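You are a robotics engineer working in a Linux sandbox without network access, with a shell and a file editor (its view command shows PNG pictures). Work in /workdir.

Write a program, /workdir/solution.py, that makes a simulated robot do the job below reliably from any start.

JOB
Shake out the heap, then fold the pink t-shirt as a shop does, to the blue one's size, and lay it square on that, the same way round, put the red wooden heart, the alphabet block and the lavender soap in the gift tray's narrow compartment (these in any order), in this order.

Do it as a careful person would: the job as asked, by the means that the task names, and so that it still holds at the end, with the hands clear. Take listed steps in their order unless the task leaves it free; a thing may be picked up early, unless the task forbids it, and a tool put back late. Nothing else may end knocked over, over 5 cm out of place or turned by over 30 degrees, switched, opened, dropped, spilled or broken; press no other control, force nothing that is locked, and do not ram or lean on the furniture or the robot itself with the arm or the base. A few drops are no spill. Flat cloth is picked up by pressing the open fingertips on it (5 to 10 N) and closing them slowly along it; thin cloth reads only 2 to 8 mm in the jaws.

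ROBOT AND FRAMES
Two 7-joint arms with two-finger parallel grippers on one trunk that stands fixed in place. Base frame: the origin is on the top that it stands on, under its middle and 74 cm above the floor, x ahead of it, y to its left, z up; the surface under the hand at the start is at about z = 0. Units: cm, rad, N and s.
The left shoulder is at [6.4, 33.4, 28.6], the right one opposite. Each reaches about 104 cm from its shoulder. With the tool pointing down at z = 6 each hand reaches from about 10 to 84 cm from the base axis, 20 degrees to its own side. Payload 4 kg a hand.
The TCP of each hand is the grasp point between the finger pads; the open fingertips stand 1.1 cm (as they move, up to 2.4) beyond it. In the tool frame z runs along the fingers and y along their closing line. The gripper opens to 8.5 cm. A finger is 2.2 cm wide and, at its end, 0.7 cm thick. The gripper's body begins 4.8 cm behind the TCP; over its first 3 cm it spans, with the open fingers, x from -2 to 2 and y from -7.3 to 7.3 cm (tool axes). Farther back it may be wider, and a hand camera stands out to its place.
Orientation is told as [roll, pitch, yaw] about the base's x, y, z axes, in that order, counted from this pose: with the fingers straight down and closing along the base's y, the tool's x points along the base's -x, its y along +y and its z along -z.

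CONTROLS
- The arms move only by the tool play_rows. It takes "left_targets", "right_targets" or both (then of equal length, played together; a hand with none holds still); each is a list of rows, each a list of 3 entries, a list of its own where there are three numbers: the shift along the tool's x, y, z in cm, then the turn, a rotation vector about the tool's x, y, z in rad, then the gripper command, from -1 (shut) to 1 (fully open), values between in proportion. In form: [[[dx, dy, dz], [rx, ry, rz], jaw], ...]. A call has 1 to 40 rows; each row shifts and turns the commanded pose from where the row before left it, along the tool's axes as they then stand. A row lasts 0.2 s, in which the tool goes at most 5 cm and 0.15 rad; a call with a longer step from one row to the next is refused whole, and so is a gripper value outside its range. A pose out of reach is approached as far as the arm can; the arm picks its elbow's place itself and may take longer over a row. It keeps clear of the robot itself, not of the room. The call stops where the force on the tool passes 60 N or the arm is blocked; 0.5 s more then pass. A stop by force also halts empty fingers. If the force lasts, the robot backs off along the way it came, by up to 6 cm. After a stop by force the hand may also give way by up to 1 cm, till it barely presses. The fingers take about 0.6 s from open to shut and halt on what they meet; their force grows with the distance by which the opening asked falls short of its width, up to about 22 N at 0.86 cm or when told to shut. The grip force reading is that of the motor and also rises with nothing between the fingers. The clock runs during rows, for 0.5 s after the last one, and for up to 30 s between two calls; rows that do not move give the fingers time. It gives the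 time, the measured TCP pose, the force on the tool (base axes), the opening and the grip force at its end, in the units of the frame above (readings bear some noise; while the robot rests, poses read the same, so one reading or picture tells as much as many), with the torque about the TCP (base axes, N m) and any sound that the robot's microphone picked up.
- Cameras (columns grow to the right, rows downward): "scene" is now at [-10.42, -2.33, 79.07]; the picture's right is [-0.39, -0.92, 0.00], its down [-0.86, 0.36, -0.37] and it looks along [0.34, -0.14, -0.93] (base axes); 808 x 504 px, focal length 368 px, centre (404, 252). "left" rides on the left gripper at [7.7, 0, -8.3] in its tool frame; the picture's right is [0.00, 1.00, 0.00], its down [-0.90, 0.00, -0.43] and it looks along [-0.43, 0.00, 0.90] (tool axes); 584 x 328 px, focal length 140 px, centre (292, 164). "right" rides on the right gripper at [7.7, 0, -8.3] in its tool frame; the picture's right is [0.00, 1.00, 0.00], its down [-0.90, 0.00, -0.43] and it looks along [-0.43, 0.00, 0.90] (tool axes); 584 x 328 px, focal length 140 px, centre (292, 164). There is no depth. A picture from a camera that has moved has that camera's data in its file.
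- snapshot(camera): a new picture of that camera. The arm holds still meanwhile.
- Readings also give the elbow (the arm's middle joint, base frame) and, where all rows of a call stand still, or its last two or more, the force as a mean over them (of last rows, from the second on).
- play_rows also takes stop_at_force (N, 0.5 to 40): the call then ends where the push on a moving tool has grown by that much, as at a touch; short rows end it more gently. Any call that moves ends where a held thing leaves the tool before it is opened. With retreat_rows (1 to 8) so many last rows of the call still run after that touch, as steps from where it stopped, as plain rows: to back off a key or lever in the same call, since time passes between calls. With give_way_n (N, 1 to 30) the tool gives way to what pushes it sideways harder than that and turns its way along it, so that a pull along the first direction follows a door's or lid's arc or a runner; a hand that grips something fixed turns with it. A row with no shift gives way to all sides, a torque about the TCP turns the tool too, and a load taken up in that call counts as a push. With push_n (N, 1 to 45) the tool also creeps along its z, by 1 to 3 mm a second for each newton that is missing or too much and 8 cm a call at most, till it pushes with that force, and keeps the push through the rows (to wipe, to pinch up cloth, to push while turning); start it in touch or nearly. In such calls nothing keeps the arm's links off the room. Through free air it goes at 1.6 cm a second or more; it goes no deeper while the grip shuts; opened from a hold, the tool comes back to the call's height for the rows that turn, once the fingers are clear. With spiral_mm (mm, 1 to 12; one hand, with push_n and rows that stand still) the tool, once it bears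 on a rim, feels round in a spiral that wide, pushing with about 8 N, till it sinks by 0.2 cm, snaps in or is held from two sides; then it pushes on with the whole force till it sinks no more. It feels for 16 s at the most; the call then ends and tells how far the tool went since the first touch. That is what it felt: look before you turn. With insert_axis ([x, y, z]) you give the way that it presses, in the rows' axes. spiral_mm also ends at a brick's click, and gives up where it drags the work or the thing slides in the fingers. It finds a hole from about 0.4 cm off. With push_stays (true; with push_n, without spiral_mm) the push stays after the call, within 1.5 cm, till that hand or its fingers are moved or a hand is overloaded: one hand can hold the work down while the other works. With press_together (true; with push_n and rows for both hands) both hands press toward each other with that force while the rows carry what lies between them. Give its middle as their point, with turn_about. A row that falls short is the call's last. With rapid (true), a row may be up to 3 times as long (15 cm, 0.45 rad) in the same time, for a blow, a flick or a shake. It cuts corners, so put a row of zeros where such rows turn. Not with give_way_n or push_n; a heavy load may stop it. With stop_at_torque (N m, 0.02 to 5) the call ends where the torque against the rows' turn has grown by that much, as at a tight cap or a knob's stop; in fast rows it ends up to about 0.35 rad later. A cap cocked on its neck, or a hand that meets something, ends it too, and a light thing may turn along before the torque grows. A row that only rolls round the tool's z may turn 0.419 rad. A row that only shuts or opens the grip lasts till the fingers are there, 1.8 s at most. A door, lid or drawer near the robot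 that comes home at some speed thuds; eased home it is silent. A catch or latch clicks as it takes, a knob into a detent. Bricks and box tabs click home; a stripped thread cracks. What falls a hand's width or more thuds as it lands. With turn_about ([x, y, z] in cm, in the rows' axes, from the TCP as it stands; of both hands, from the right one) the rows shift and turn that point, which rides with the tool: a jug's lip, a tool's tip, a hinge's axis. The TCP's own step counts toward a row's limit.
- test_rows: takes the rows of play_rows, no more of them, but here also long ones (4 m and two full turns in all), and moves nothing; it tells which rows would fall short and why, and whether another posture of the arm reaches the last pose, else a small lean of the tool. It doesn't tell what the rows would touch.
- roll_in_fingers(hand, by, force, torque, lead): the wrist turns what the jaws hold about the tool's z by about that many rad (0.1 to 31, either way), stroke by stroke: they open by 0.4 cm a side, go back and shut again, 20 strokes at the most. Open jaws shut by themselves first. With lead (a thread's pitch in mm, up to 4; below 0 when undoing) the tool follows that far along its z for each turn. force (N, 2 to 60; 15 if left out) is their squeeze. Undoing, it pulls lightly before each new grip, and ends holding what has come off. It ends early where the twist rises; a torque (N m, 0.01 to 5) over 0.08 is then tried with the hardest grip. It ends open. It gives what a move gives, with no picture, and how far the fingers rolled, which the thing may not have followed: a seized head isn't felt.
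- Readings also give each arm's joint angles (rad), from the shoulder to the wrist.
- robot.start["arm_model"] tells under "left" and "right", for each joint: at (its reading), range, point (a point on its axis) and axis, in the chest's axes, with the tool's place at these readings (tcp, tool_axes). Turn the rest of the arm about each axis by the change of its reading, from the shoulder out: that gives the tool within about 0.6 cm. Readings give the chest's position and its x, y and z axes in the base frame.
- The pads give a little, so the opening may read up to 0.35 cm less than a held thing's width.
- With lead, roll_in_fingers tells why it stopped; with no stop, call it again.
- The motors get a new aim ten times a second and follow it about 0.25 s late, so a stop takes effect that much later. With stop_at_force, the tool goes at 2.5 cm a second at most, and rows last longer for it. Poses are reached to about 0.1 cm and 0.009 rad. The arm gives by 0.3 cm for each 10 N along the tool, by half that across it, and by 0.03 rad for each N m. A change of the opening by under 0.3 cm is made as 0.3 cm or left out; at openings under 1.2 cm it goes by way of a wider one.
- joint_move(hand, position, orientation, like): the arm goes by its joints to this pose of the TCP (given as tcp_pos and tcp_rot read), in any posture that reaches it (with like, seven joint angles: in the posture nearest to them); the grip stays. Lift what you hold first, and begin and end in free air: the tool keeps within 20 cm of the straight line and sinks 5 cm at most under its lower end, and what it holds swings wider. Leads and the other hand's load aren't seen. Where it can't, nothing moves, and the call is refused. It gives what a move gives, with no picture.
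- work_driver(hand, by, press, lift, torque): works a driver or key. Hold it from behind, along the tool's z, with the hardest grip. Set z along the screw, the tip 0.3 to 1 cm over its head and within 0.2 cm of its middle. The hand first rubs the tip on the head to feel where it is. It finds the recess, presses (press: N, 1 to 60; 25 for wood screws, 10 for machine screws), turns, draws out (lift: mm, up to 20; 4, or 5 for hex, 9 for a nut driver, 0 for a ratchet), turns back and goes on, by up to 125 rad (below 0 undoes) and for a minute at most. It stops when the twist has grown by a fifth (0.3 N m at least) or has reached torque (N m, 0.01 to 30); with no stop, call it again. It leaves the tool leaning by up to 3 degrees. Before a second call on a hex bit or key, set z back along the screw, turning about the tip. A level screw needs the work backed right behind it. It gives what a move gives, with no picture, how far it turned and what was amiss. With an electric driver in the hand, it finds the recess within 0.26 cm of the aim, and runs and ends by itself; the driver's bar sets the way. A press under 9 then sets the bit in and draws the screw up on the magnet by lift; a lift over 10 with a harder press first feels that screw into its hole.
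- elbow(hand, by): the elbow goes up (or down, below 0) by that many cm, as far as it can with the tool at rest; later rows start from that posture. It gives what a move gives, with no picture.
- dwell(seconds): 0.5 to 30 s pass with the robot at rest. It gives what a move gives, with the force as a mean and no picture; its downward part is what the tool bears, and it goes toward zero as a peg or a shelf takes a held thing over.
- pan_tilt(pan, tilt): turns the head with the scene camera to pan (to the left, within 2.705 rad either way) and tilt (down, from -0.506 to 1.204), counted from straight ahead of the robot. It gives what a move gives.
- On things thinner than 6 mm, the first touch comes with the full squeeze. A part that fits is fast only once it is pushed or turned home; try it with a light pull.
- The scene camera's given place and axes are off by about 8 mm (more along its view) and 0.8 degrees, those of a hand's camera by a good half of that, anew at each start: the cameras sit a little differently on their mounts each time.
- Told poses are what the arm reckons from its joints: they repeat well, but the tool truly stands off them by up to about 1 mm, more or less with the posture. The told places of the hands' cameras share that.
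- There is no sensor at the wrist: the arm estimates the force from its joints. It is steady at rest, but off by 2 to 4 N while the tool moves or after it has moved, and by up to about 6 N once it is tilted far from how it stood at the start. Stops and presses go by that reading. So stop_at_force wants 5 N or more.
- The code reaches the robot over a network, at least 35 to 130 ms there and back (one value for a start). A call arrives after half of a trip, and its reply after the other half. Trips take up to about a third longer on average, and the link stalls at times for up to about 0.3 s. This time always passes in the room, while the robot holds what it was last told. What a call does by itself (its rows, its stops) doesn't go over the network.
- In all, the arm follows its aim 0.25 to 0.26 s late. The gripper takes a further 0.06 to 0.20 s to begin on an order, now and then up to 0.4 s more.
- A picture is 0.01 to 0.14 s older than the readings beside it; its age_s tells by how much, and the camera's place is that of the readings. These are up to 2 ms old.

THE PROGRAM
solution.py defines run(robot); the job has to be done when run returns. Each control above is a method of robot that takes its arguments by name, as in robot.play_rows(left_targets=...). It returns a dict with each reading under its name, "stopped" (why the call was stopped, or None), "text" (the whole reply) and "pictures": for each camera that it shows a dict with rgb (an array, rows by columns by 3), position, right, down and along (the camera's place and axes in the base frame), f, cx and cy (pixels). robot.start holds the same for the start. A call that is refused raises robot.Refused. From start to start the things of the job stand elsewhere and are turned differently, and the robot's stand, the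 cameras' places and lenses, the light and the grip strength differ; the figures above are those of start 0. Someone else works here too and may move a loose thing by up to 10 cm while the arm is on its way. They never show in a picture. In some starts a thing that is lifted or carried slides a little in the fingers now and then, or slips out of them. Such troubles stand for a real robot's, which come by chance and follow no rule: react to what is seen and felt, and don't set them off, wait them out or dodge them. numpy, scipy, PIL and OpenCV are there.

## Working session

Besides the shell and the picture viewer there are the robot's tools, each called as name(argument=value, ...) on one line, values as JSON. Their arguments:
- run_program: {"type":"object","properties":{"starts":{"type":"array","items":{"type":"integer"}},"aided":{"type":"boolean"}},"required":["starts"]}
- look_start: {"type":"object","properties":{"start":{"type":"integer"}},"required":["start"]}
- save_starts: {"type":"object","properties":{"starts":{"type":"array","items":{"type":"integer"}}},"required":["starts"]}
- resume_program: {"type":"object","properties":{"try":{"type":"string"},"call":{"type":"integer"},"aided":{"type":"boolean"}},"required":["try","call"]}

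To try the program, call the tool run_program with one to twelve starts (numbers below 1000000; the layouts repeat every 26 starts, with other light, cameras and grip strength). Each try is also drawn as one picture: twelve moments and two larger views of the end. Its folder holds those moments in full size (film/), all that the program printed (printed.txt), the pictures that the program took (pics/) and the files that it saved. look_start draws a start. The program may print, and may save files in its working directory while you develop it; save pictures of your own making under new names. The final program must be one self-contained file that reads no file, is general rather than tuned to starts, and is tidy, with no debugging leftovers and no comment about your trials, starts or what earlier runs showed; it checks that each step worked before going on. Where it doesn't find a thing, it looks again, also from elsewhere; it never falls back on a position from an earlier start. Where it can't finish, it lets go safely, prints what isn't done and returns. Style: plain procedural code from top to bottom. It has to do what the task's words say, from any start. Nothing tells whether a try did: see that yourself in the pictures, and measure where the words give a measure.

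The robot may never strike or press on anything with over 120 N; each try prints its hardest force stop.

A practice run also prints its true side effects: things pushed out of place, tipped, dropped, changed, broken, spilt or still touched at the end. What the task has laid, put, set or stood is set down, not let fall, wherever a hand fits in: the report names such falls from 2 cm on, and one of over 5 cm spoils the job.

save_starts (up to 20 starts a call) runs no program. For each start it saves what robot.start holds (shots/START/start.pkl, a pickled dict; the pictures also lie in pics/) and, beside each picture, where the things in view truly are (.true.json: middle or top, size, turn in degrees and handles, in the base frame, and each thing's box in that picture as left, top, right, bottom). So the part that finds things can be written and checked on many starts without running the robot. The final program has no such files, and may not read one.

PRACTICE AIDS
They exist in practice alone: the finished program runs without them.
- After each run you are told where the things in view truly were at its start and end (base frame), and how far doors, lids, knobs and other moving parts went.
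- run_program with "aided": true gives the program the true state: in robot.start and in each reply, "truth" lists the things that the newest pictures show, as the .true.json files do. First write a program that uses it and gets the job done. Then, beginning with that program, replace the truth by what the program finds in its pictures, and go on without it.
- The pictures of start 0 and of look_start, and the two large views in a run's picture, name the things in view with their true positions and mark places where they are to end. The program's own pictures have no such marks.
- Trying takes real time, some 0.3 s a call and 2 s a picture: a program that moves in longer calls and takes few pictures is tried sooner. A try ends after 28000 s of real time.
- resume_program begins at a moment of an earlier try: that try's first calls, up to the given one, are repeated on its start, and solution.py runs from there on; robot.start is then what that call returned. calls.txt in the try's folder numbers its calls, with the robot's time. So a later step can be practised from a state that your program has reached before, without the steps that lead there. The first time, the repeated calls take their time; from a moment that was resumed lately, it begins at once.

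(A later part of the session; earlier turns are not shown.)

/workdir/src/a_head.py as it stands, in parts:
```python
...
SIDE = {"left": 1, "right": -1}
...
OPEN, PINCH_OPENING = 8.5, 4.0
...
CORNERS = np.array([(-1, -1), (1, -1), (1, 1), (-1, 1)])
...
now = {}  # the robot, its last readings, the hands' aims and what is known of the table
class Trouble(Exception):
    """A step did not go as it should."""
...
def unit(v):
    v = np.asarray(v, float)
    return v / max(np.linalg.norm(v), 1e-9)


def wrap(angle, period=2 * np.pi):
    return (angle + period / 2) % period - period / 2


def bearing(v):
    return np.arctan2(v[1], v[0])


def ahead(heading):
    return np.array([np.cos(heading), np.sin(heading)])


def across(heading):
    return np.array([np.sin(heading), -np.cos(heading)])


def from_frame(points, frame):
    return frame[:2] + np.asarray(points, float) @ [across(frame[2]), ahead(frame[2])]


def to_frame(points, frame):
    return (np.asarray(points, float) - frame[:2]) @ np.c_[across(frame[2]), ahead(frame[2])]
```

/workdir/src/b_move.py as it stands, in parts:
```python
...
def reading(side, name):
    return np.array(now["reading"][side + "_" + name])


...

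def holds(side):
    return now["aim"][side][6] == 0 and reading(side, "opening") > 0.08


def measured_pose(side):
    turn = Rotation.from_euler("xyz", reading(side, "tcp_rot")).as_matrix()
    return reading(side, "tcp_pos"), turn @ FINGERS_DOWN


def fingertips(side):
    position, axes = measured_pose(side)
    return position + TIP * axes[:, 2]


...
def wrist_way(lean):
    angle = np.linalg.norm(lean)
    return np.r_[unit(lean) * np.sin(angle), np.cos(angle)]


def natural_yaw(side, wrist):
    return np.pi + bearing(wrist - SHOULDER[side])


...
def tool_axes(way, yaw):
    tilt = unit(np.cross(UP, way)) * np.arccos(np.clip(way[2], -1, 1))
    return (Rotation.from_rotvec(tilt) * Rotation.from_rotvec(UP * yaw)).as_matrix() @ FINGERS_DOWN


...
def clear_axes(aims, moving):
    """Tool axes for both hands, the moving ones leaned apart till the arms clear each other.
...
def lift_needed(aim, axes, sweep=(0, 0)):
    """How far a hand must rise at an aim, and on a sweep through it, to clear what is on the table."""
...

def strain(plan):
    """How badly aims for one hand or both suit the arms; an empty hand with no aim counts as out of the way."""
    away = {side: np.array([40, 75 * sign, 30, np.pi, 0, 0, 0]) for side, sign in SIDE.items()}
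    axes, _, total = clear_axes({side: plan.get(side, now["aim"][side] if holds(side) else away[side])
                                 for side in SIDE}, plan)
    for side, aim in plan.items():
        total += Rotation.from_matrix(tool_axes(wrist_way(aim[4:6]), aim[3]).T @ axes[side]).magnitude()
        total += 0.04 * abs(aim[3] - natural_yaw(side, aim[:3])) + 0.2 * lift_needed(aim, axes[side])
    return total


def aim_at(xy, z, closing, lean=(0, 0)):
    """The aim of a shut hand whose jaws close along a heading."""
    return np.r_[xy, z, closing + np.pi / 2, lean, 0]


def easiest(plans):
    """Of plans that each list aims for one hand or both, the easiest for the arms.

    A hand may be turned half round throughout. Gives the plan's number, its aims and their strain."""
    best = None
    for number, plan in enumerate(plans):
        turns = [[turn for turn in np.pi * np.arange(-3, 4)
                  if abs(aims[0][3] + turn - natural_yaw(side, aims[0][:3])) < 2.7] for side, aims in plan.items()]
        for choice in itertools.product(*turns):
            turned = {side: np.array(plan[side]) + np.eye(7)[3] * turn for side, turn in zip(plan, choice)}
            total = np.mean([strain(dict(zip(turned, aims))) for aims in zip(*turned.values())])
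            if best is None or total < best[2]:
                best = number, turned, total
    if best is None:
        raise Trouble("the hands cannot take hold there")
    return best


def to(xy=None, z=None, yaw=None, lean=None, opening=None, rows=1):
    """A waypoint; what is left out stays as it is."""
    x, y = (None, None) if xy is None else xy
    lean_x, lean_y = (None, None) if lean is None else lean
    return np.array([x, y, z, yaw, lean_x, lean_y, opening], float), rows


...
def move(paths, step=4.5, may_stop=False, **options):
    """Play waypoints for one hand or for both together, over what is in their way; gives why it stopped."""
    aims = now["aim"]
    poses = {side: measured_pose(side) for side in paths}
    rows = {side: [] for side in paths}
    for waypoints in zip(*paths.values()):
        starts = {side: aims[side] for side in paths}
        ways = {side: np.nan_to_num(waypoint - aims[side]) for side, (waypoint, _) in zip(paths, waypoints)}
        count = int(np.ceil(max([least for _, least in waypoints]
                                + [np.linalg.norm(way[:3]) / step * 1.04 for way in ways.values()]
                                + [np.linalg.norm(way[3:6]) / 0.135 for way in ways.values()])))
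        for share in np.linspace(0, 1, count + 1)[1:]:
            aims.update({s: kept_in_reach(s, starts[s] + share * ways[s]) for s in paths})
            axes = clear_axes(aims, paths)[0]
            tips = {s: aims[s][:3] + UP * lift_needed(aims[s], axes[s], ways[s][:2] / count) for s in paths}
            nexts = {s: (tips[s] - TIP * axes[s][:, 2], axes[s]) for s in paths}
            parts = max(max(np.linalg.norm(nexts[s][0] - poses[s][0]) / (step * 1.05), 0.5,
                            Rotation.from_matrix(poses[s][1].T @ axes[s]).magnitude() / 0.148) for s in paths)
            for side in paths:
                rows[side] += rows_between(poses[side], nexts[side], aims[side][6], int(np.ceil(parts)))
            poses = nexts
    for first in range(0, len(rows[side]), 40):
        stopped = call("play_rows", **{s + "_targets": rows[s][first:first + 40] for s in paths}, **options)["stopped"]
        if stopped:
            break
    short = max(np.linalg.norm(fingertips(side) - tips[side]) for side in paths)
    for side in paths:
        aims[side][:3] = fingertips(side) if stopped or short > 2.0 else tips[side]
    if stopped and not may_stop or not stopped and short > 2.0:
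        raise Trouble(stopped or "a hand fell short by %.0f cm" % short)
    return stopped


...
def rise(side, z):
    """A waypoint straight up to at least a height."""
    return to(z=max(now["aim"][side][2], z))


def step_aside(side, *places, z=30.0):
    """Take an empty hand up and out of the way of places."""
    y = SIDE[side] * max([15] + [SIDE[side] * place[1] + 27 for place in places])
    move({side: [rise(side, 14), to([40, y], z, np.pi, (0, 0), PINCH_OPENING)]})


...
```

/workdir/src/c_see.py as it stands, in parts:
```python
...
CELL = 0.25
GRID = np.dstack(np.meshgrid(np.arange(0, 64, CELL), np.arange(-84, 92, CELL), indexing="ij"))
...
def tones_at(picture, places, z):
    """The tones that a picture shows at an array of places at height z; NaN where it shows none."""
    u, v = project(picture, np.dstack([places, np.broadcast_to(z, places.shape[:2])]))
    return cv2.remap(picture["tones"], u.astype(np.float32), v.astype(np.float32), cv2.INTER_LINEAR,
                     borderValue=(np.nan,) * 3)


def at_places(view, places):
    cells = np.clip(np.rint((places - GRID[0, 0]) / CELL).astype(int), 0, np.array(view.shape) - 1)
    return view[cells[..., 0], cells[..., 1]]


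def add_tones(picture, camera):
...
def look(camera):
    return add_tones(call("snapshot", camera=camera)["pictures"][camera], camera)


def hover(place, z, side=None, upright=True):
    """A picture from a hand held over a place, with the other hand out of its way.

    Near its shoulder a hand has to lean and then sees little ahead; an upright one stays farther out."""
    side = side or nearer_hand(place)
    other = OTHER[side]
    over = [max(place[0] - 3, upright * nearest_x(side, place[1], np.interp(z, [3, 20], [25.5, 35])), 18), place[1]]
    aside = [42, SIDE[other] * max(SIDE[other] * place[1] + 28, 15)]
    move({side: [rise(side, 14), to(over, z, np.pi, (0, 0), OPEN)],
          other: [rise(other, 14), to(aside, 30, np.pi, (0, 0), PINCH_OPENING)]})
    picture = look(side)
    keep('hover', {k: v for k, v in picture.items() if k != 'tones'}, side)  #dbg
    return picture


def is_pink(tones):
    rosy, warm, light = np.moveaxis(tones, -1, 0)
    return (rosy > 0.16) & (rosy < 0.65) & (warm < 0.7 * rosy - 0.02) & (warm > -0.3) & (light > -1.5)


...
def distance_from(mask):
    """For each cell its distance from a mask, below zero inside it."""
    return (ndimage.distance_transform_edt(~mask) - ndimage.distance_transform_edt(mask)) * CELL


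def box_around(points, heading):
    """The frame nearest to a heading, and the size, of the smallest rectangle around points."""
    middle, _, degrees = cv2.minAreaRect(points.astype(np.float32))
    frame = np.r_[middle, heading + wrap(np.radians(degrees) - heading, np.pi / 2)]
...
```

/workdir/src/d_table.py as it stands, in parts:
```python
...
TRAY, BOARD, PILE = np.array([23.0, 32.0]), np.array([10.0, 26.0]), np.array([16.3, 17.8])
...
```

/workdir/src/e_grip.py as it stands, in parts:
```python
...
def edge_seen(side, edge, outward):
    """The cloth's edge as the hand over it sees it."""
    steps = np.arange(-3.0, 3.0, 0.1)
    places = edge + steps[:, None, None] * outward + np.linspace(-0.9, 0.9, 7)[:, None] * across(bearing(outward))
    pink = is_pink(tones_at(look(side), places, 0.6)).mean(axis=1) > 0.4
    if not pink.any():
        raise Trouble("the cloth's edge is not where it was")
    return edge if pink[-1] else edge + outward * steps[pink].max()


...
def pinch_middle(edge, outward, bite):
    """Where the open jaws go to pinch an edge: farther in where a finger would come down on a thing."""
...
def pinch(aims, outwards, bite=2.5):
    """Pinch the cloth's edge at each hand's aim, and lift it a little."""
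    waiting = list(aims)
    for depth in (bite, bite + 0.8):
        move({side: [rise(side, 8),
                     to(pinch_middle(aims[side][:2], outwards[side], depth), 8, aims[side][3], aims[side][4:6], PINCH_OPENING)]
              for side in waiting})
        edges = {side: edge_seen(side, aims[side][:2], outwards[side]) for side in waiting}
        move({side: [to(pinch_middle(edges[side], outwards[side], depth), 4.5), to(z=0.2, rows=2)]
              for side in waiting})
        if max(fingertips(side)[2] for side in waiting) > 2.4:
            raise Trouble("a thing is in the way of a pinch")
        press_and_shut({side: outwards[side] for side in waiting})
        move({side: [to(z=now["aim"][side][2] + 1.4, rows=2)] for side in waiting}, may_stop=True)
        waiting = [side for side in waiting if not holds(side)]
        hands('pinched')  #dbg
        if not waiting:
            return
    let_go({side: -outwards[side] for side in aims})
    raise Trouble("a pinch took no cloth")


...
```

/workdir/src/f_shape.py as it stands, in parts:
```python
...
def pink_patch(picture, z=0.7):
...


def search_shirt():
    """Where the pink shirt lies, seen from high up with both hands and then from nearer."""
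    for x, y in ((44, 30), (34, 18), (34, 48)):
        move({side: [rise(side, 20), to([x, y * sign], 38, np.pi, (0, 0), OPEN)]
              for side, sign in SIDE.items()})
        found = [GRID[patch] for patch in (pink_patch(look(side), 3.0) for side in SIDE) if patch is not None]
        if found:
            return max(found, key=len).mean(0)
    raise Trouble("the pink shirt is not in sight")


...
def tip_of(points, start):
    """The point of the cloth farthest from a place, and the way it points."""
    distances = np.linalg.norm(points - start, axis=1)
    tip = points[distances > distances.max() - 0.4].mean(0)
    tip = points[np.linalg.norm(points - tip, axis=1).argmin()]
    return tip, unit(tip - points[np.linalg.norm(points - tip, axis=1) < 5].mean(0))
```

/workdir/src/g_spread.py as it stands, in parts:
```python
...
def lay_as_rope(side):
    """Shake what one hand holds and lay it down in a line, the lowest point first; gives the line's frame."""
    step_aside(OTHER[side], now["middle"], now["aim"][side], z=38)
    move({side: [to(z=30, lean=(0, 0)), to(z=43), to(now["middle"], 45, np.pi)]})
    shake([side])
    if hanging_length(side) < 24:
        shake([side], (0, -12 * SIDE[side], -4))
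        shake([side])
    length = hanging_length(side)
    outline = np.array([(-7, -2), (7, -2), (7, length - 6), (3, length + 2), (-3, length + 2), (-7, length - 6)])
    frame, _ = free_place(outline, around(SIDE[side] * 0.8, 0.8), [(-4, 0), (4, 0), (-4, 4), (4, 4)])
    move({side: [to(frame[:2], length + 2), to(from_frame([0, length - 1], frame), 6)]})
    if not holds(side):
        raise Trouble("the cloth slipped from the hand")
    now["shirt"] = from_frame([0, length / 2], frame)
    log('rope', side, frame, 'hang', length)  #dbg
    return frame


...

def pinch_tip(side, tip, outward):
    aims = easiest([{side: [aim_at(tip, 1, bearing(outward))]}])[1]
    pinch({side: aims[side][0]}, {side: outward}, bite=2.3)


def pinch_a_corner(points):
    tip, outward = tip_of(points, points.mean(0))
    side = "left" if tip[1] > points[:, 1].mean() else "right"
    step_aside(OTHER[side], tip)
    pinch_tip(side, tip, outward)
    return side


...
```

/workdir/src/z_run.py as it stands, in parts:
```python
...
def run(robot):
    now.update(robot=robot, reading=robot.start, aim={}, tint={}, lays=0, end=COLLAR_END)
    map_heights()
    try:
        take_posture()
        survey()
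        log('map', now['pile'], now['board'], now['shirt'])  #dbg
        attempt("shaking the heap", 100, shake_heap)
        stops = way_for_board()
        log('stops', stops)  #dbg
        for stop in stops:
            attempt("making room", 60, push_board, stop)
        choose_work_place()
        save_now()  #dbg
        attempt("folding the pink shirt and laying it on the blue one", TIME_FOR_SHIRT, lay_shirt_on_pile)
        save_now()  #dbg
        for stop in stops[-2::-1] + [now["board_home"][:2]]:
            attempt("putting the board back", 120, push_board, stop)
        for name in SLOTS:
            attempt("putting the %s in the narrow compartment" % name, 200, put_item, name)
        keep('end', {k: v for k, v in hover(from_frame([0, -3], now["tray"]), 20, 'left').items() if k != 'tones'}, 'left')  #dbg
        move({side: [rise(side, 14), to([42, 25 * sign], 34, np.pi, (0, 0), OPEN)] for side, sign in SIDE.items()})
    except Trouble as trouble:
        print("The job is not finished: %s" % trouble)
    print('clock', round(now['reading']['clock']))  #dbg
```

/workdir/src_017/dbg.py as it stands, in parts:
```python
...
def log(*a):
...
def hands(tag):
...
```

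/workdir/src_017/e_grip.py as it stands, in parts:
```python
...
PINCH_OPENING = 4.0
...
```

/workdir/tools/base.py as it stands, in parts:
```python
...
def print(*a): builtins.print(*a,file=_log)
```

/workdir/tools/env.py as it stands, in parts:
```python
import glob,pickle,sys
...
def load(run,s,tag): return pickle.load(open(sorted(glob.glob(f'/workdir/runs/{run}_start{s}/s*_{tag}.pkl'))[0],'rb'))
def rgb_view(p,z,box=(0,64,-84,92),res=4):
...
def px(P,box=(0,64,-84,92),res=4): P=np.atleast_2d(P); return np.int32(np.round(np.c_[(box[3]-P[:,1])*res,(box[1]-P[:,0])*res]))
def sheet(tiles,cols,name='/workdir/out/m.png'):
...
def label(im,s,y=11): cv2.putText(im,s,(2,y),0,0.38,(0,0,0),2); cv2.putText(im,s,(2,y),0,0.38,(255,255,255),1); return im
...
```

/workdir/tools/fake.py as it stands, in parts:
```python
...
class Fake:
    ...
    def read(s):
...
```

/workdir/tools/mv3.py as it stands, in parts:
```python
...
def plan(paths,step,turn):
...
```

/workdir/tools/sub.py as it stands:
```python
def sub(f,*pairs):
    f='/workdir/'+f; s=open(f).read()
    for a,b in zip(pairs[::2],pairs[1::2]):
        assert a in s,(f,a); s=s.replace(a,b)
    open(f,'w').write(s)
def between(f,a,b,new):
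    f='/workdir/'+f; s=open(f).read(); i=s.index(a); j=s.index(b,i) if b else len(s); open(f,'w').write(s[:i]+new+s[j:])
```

View /workdir/out/m.png

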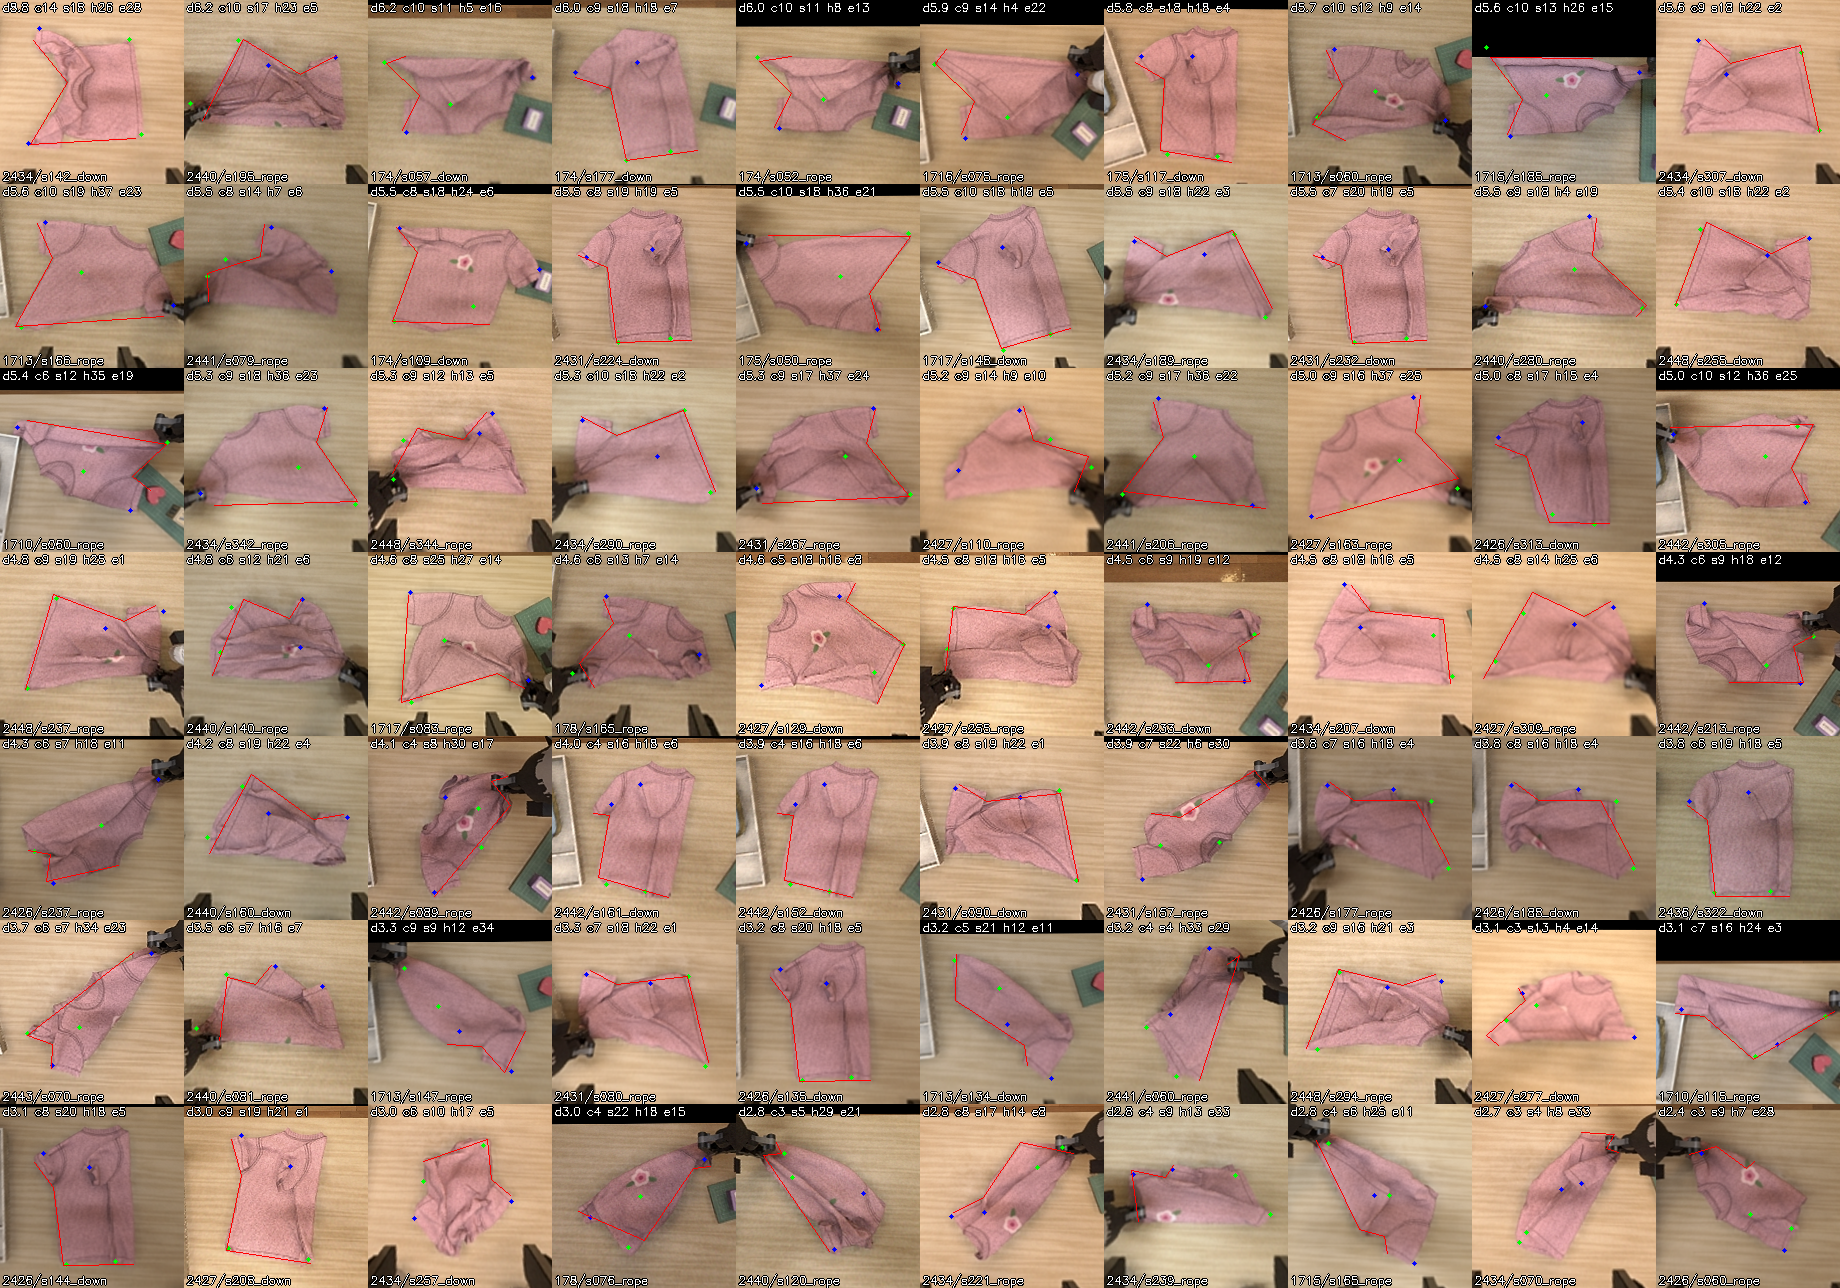

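```bash
cd /workdir; for r in 017_start17 018_start17 019_start17 020_start17 021_start17 022_start17 023_start17 024_start43; do echo $r $(ls runs/$r/s*.pkl | tail -30 | xargs -n1 basename | tail -4); done; grep -h -E "STACKED|packet laid|pile \[" runs/024_start43/log.txt runs/023_start17/log.txt runs/020_start17/log.txt | cut -c1-900; grep -h -B0 "pinched" runs/024_start*/log.txt | grep -oE "o0\.[0-9]+" | sort | uniq -c | awk '{printf "%s:%s ",$2,$1}'; echo; grep -h "turned" runs/024_start*/log.txt | grep -oE "o0\.[0-9]+" | sort | uniq -c | awk '{printf "%s:%s ",$2,$1}'
```

```text
017_start17 s148_down.pkl s158_down.pkl s168_down.pkl s183_down.pkl
018_start17 s161_down.pkl s173_down.pkl s186_down.pkl s188_side.pkl
019_start17 s161_down.pkl s173_down.pkl s186_down.pkl s188_side.pkl
020_start17 s161_down.pkl s173_down.pkl s186_down.pkl s188_side.pkl
021_start17 s151_down.pkl s161_down.pkl s176_down.pkl s178_side.pkl
022_start17 s161_down.pkl s173_down.pkl s186_down.pkl s188_side.pkl
023_start17 s161_down.pkl s173_down.pkl s191_down.pkl s193_side.pkl
024_start43 s240_near.pkl s250_hover.pkl s252_end.pkl s252_hover.pkl
[167 332] pile [39.9 38.3  0.3] {'name': 'folded blue baby t-shirt', 'centre': [39.3, 38.1, 3.5], 'size': [16.3, 17.8, 2.0], 'yaw': 107.0, 'tilt': 0, 'foot_top_z': [2.5, 4.5]}
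[176 351] packet laid l:[44.4 44.4  5.7] F[-1.4  0.7  5.5] o0.76 g13.7 r:[46.9 35.5  5.9] F[-2.7 -0.5  6.6] o0.52 g30.0
[179 358] STACKED beyond [ 0.2  1.5 -0.4 -1.7] fill 0.88 {'name': 'pink baby t-shirt', 'centre': [41.9, 38.2, 6.0], 'corners': [[51.0, 34.3, 5.5], [46.5, 46.7, 4.7], [31.9, 43.2, 6.7], [37.0, 28.5, 4.7]], 'top_z': 8.4, 'own_corners': [[36.0, 32.2, 6.8], [33.6, 40.3, 5.4], [39.6, 35.4, 6.0], [38.4, 40.4, 6.6]], 'lies_open': 0.27, 'neck': [34.0, 36.1, 5.0]} {'name': 'folded blue baby t-shirt', 'centre': [39.3, 38.1, 3.5], 'size': [16.3, 17.8, 2.0], 'yaw': 107.0, 'tilt': 0, 'foot_top_z': [2.5, 4.5]}
[163 295] pile [39.4 37.5  0.3] {'name': 'folded blue baby t-shirt', 'centre': [39.3, 38.1, 3.5], 'size': [16.3, 17.8, 2.0], 'yaw': 107.0, 'tilt': 0, 'foot_top_z': [2.5, 4.5]}
[191 348] STACKED [-8.2 -8.7] [8.8 8.4] {'name': 'pink baby t-shirt', 'centre': [39.8, 38.1, 5.8], 'corners': [[49.1, 34.9, 6.0], [44.9, 47.0, 6.0], [30.3, 43.5, 6.4], [36.2, 27.6, 5.6]], 'top_z': 7.9, 'own_corners': [[34.6, 31.0, 5.2], [30.4, 41.6, 5.6], [38.8, 33.8, 5.9], [36.0, 40.7, 5.9]], 'lies_open': 0.28, 'neck': [31.5, 36.0, 4.8]}
[163 295] pile [39.5 37.6  0.3] {'name': 'folded blue baby t-shirt', 'centre': [39.3, 38.1, 3.5], 'size': [16.3, 17.8, 2.0], 'yaw': 107.0, 'tilt': 0, 'foot_top_z': [2.5, 4.5]}
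[186 340] STACKED [-7.6 -8.4] [9.3 9.4] {'name': 'pink baby t-shirt', 'centre': [41.0, 37.5, 5.7], 'corners': [[50.0, 32.3, 4.7], [46.0, 46.3, 5.9], [31.2, 43.4, 6.0], [36.3, 27.5, 4.7]], 'top_z': 7.7, 'own_corners': [[34.9, 32.7, 5.9], [33.0, 38.1, 6.1], [38.8, 33.7, 6.0], [37.6, 39.1, 5.7]], 'lies_open': 0.28, 'neck': [33.0, 35.4, 5.7]}
o0.0:13 o0.04:2 o0.08:2 o0.15:2 o0.16:3 o0.19:5 o0.2:2 o0.21:3 o0.22:1 o0.23:13 o0.24:11 o0.25:6 o0.27:36 o0.28:9 o0.29:19 o0.3:12 o0.31:15 o0.32:26 o0.33:9 o0.34:10 o0.35:13 o0.36:38 o0.39:6 o0.4:15 o0.41:5 o0.42:4 o0.43:3 o0.44:8 o0.46:4 o0.47:3 o0.48:6 o0.49:1 o0.6:1 o0.64:1 o0.72:2 o0.76:1 
o0.11:1 o0.23:2 o0.24:2 o0.25:1 o0.27:2 o0.28:1 o0.29:1 o0.31:1 o0.32:1 o0.36:5 o0.39:2 o0.4:3 o0.43:1 o0.44:1 o0.46:1 o0.64:1 
```

```bash
cd /workdir; cat > tools/stk.py <<'E'
exec(open('/workdir/tools/env.py').read())
tiles=[]; res=10; W=28
for a in sys.argv[1:]:
    r,s,n=a.split(':'); f=glob.glob(f'runs/{r}_start{s}/s{int(n):03d}_*.pkl')[0]
    things,truth,tint=pickle.load(open(f,'rb')); p=things[0]; now['tint']={'c':tint[things[1]]}; add_tones(p,'c')
    t=truth['pink baby t-shirt']; b=truth['folded blue baby t-shirt']; pile=np.r_[b['centre'][:2],np.radians(b['yaw']-90)]; c=pile
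    B=(c[0]-W/2,c[0]+W/2,c[1]-W/2,c[1]+W/2); im=cv2.resize(rgb_view(p,6,B,res),(W*res,W*res))
    cv2.polylines(im,[px(from_frame(CORNERS*PILE/2,pile),B,res)],True,(255,0,0),1)
    for q,k in zip(t['corners']+[t['neck']],[(0,255,0)]*4+[(0,255,255)]): cv2.circle(im,tuple(px(np.array(q[:2]),B,res)[0]),2,k,-1)
    patch=pink_patch(p,6); tones=tones_at(p,GRID,6); L=to_frame(GRID[patch],pile); fr,size=box_around(GRID[patch],pile[2])
    pr=ndimage.binary_erosion(patch,iterations=4)&~is_pink(tones); 
    light=np.nan_to_num(tones[...,2]); cr=abs(ndimage.gaussian_filter(light,.3/CELL)-ndimage.gaussian_filter(light,1/CELL))
    mid=ndimage.binary_erosion(patch,iterations=8)&~ndimage.binary_dilation(pr,iterations=8)
    print(a,'beyond',np.r_[L.max(0),-L.min(0)]-np.tile(PILE/2,2),'box',to_frame(fr[:2],pile),round(wrap(fr[2]-pile[2]),2),size,'fill %.2f'%(len(L)/16/size.prod()),'print',pr.sum()/16,to_frame(GRID[pr].mean(0),pile) if pr.any() else '', 'cr %.1f'%(100*np.percentile(cr[mid],97)),'top',t['top_z'],'neck',to_frame(t['neck'][:2],pile))
    tiles.append(label(im,a))
sheet(tiles,min(len(tiles),6))
E
python3 tools/stk.py 017:17:183 018:17:186 019:17:186 020:17:186 021:17:176 022:17:186 023:17:191 024:43:179
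```

```text
017:17:183 beyond [ 0.28 -1.59 -1.57  0.52] box [ 1.05 -1.03] -0.03 [15.   16.51] fill 0.90 print 5.875 [1.35 1.58] cr 7.5 top 8.7 neck [-0.5  -9.15]
018:17:186 beyond [ 0.52 -0.51 -0.7   0.49] box [ 0.82 -0.51] -0.05 [16.31 17.4 ] fill 0.91 print 8.0 [0.41 2.75] cr 7.9 top 7.8 neck [-0.72 -9.19]
019:17:186 beyond [ 6.82  3.37 -1.89 -1.42] box [4.84 1.81] -0.28 [18.5  21.75] fill 0.71 print 0.8125 [-2.97 -0.94] cr 19.0 top 10.4 neck [15.86  8.14]
020:17:186 beyond [ 1.61  0.35 -1.02 -0.6 ] box [1.27 0.47] 0.01 [16.9  17.48] fill 0.85 print 7.9375 [1.36 5.99] cr 9.4 top 7.7 neck [ 0.74 -6.81]
021:17:176 beyond [ 1.24 -2.41 -0.87  1.16] box [ 1.12 -1.99] -0.12 [15.55 15.67] fill 0.88 print 4.25 [3.99 2.55] cr 13.7 top 9.6 neck [ 0.   -5.12]
022:17:186 beyond [ 0.84 -1.44 -0.96  2.69] box [ 0.66 -2.08] -0.09 [15.39 19.35] fill 0.81 print 5.4375 [1.56 2.71] cr 11.7 top 9.8 neck [ 0.05 -8.38]
023:17:191 beyond [ 0.99 -0.76 -0.36  0.32] box [ 0.95 -0.47] -0.06 [16.92 17.06] fill 0.85 print 7.9375 [0.9  4.06] cr 10.1 top 7.9 neck [-0.41 -8.38]
024:43:179 beyond [ 0.06  2.03 -0.29 -2.21] box [0.61 2.37] -0.09 [16.08 17.35] fill 0.88 print 10.75 [-0.04  5.7 ] cr 5.9 top 8.4 neck [ 0.36 -5.65]
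(560, 1680, 3)
```

View /workdir/out/m.png

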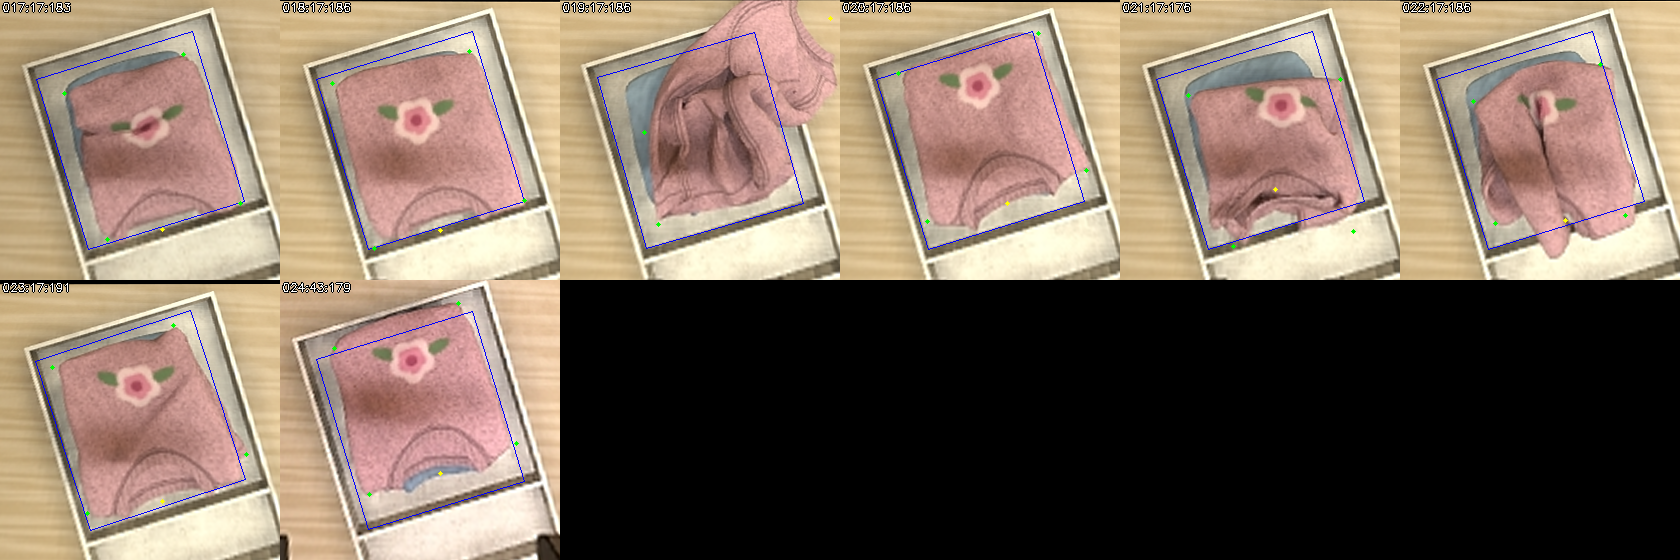

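```bash
cd /workdir; python3 - <<'E'
exec(open('/workdir/tools/sub.py').read())
sub('tools/stk.py',"    print(a,'beyond'","""    val=ndimage.grey_closing(light,size=7)-light; top=ndimage.binary_erosion(patch,iterations=3)&(np.linalg.norm(GRID-np.median(GRID[pr],0),axis=-1)>1.2)
    green=ndimage.binary_dilation(tones[...,0]<0.05,iterations=2)&ndimage.binary_erosion(patch,iterations=4)
    top&=~green
    print('valley',np.percentile(val[top],[97,99,99.7]),[(val[top]>k).sum()/16 for k in (.25,.3,.4)])
    print(a,'beyond'""")
E
python3 tools/stk.py 017:17:183 018:17:186 019:17:186 020:17:186 021:17:176 022:17:186 023:17:191 024:43:179 | grep valley
```

```text
valley [0.13 0.16 0.32] [np.float64(0.6875), np.float64(0.5625), np.float64(0.125)]
valley [0.1  0.14 0.16] [np.float64(0.0), np.float64(0.0), np.float64(0.0)]
valley [0.33 0.44 0.55] [np.float64(15.75), np.float64(9.6875), np.float64(3.0625)]
valley [0.16 0.2  0.22] [np.float64(0.125), np.float64(0.0), np.float64(0.0)]
valley [0.28 0.53 0.75] [np.float64(5.625), np.float64(4.5625), np.float64(3.5)]
valley [0.24 0.42 0.64] [np.float64(5.0625), np.float64(3.8125), np.float64(2.125)]
valley [0.16 0.2  0.24] [np.float64(0.3125), np.float64(0.0), np.float64(0.0)]
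valley [0.12 0.16 0.24] [np.float64(0.625), np.float64(0.5), np.float64(0.0)]
```

```bash
cd /workdir; cp -r src src_024; python3 - <<'E'
exec(open('/workdir/tools/sub.py').read())
# ---- moving
sub('src/b_move.py',
'''def holds(side):
    return now["aim"][side][6] == 0 and reading(side, "opening") > 0.08
''','''def holds(side, least=0.1):
    return now["aim"][side][6] == 0 and reading(side, "opening") > least
''')
between('src/b_move.py','def strain(plan):','def aim_at','''def planned_axes(plan):
    """As clear_axes, for aims of one hand or both; an empty hand with no aim counts as out of the way."""
    away = {side: np.array([40, 75 * sign, 30, np.pi, 0, 0, 0]) for side, sign in SIDE.items()}
    return clear_axes({side: plan.get(side, now["aim"][side] if holds(side) else away[side]) for side in SIDE}, plan)


def strain(plan):
    """How badly aims for one hand or both suit the arms."""
    axes, _, total = planned_axes(plan)
    for side, aim in plan.items():
        total += Rotation.from_matrix(tool_axes(wrist_way(aim[4:6]), aim[3]).T @ axes[side]).magnitude()
        total += 0.04 * abs(aim[3] - natural_yaw(side, aim[:3])) + 0.2 * lift_needed(aim, axes[side])
    return total


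def jaw_tilt(plan):
    """How far from level the fingertips stand at the first aims of a plan; tilted jaws miss flat cloth."""
    axes = planned_axes({side: aims[0] for side, aims in plan.items()})[0]
    return max(abs(axes[side][2, 1]) for side in plan)


''')
sub('src/b_move.py',
'''            total = np.mean([strain(dict(zip(turned, aims))) for aims in zip(*turned.values())])
''','''            total = np.mean([strain(dict(zip(turned, aims))) for aims in zip(*turned.values())]) + 3 * jaw_tilt(turned)
''',
'''    aims = now["aim"]
    poses =''','''    aims = dict(now["aim"])
    most = clear_axes(aims, paths)[2] + 4
    poses =''',
'''            axes = clear_axes(aims, paths)[0]
''','''            axes, _, overlap = clear_axes(aims, paths)
            if overlap > 1: now['overlap'] = max(now.get('overlap', 0), overlap)  #dbg
            if overlap > most:
                raise Trouble("the arms would meet")
''',
'''        aims[side][:3] = fingertips(side) if stopped or short > 2.0 else tips[side]
''','''        now["aim"][side] = np.r_[fingertips(side) if stopped or short > 2.0 else tips[side], aims[side][3:]]
    if 'overlap' in now: log('overlap', now.pop('overlap'))  #dbg
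''',
'''def step_aside(''','''def parted(places):
    """Places for both hands, drawn apart sideways so that the arms can pass each other."""
    gap = max(26 - places["left"][1] + places["right"][1], 0) / 2
    return {side: places[side][:2] + [0, sign * gap] for side, sign in SIDE.items()}


def travel(goals, z):
    """Raise empty hands to a height and take them to waypoints; two pass each other well apart."""
    paths = {side: [rise(side, z), goal] for side, goal in goals.items()}
    if len(goals) == 2:
        starts, ends = parted(now["aim"]), parted({side: goal[0] for side, goal in goals.items()})
        for side, (goal, _) in goals.items():
            paths[side][1:1] = [to(starts[side]), (np.r_[ends[side], goal[2:]], 1)]
    move(paths)


def step_aside(''',
'''    move({side: [rise(side, 14), to([40, y], z, np.pi, (0, 0), PINCH_OPENING)]})''',
'''    travel({side: to([40, y], z, np.pi, (0, 0), PINCH_OPENING)}, 14)''')
sub('src/c_see.py',
'''    move({side: [rise(side, 14), to(over, z, np.pi, (0, 0), OPEN)],
          other: [rise(other, 14), to(aside, 30, np.pi, (0, 0), PINCH_OPENING)]})
''','''    travel({side: to(over, z, np.pi, (0, 0), OPEN), other: to(aside, 30, np.pi, (0, 0), PINCH_OPENING)}, 14)
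''')
sub('src/f_shape.py',
'''        move({side: [rise(side, 20), to([x, y * sign], 38, np.pi, (0, 0), OPEN)]
              for side, sign in SIDE.items()})
''','''        travel({side: to([x, y * sign], 38, np.pi, (0, 0), OPEN) for side, sign in SIDE.items()}, 20)
''')
sub('src/z_run.py','''        move({side: [rise(side, 14), to([42, 25 * sign], 34, np.pi, (0, 0), OPEN)] for side, sign in SIDE.items()})''',
'''        travel({side: to([42, 25 * sign], 34, np.pi, (0, 0), OPEN) for side, sign in SIDE.items()}, 14)''',
'lays=0, end','lays=0, guesses=0, end')
# ---- pinching
sub('src/e_grip.py',
'''    pink = is_pink(tones_at(look(side), places, 0.6)).mean(axis=1) > 0.4
''','''    rosy, warm, light = np.moveaxis(tones_at(look(side), places, 0.6), -1, 0)
    pink = ((rosy > 0.17) & (warm < rosy + 0.15) & (light > -1.5)).mean(axis=1) > 0.4  # also in the hand's shadow
''',
'''        move({side: [rise(side, 8),
                     to(pinch_middle(aims[side][:2], outwards[side], depth), 8, aims[side][3], aims[side][4:6], PINCH_OPENING)]
              for side in waiting})
''','''        goals = {side: to(pinch_middle(aims[side][:2], outwards[side], depth), 8,
                          aims[side][3], aims[side][4:6], PINCH_OPENING) for side in waiting}
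        if depth == bite:
            travel(goals, 8)
        else:
            move({side: [to(opening=PINCH_OPENING, rows=3), rise(side, 8), goals[side]] for side in waiting})
''',
'''        waiting = [side for side in waiting if not holds(side)]
        hands('pinched')  #dbg''','''        waiting = [side for side in waiting if not holds(side, 0.19)]
        hands('pinched tilt %s' % np.array([measured_pose(s)[1][2, 1] * np.sign(measured_pose(s)[1][:2, 1] @ outwards[s]) * 100 for s in aims]))  #dbg''')
# ---- shape
sub('src/f_shape.py',
'''    return tip, unit(tip - points[np.linalg.norm(points - tip, axis=1) < 5].mean(0))''',
'''    return tip, unit(tip - points[np.linalg.norm(points - tip, axis=1) < 5].mean(0))


def armpit(patch):
    """The depth and the bottom of the deepest dent in a patch's outline, and its two ends, the nearer first."""
    outline = max(cv2.findContours(patch.astype(np.uint8), cv2.RETR_EXTERNAL, cv2.CHAIN_APPROX_NONE)[0], key=len)
    dents = cv2.convexityDefects(outline, np.sort(cv2.convexHull(outline, returnPoints=False), axis=0))
    if dents is None:
        raise Trouble("the cloth has no outline")
    *marks, depth = dents[dents[:, 0, 3].argmax(), 0]
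    *ends, pit = GRID[outline[marks, 0, 1], outline[marks, 0, 0]]
    return depth / 256 * CELL, pit, sorted(ends, key=lambda end: np.linalg.norm(end - pit))


def hem_below_armpit(patch):
    """The hem's frame, where a side seam runs from an armpit to a hem of about the right width; else None."""
    depth, pit, (_, corner) = armpit(patch)
    points, down = GRID[patch], unit(corner - pit)
    inward = across(bearing(down)) * np.sign((points.mean(0) - pit) @ across(bearing(down)))
    other = points[(points @ (down + inward)).argmax()]
    if depth < 2.8 or np.linalg.norm(corner - pit) < 13 or not 20 < np.linalg.norm(other - corner) < 28:
        return None
    up = across(bearing(other - corner))
    return np.r_[(corner + other) / 2, bearing(-up * np.sign(up @ down))]


def sleeves_by_armpit(patch):
    """The tips of both sleeves, where the shirt lies folded from one sleeve to the far hem corner; else None."""
    depth, pit, ends = armpit(patch)
    points = GRID[patch]
    far = tip_of(points, pit)
    if depth < 2.8 or min(np.linalg.norm(far[0] - end) for end in ends) < 28:
        return None
    sleeve = min(ends, key=lambda end: at_places(distance_from(patch), np.linspace(end, far[0], 9)).mean())
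    return far, tip_of(points[np.linalg.norm(points - sleeve, axis=1) < 6], pit + 0.2 * (far[0] - pit))''')
# ---- spreading
sub('src/g_spread.py',
'''    outline = np.array([(-7, -2), (7, -2),''','''    outline = np.array([(-7, -6), (7, -6),''',
'''    move({side: [to(frame[:2], length + 2), to(''','''    move({side: [to(from_frame([0, -7], frame), length + 2), to(''')
between('src/g_spread.py','def pinch_tip(','def pinch_a_corner','''def pinch_tips(*choices):
    """Pinch tips of the cloth, each given with the way it points, as the easiest of the choices allots them to hands."""
    turned = [{side: (tip, ahead(bearing(outward) + angle)) for (side, (tip, outward)), angle in zip(choice.items(), angles)}
              for choice in choices for angles in itertools.product((0, -0.6, 0.6), repeat=len(choice))]
    plans = [{side: [aim_at(tip, 1, bearing(outward))] for side, (tip, outward) in tips.items()} for tips in turned]
    number, aims, effort = easiest(plans, [0.15 * sum(1 - way @ choices[0][side][1] < 1e-6 for side in ()) for _ in plans])
    pinch({side: aims[side][0] for side in aims}, {side: turned[number][side][1] for side in aims}, bite=2.3)


''')
E
grep -n "pinch_tip" src/*.py
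```

```text
src/g_spread.py:77:def pinch_tips(*choices):
src/g_spread.py:90:    pinch_tip(side, tip, outward)
src/g_spread.py:123:        pinch_tip(other, tip, outward)
src/g_spread.py:143:    pinch_tip(other, *tip_of(GRID[patch], from_frame([0, 100], place)))
```

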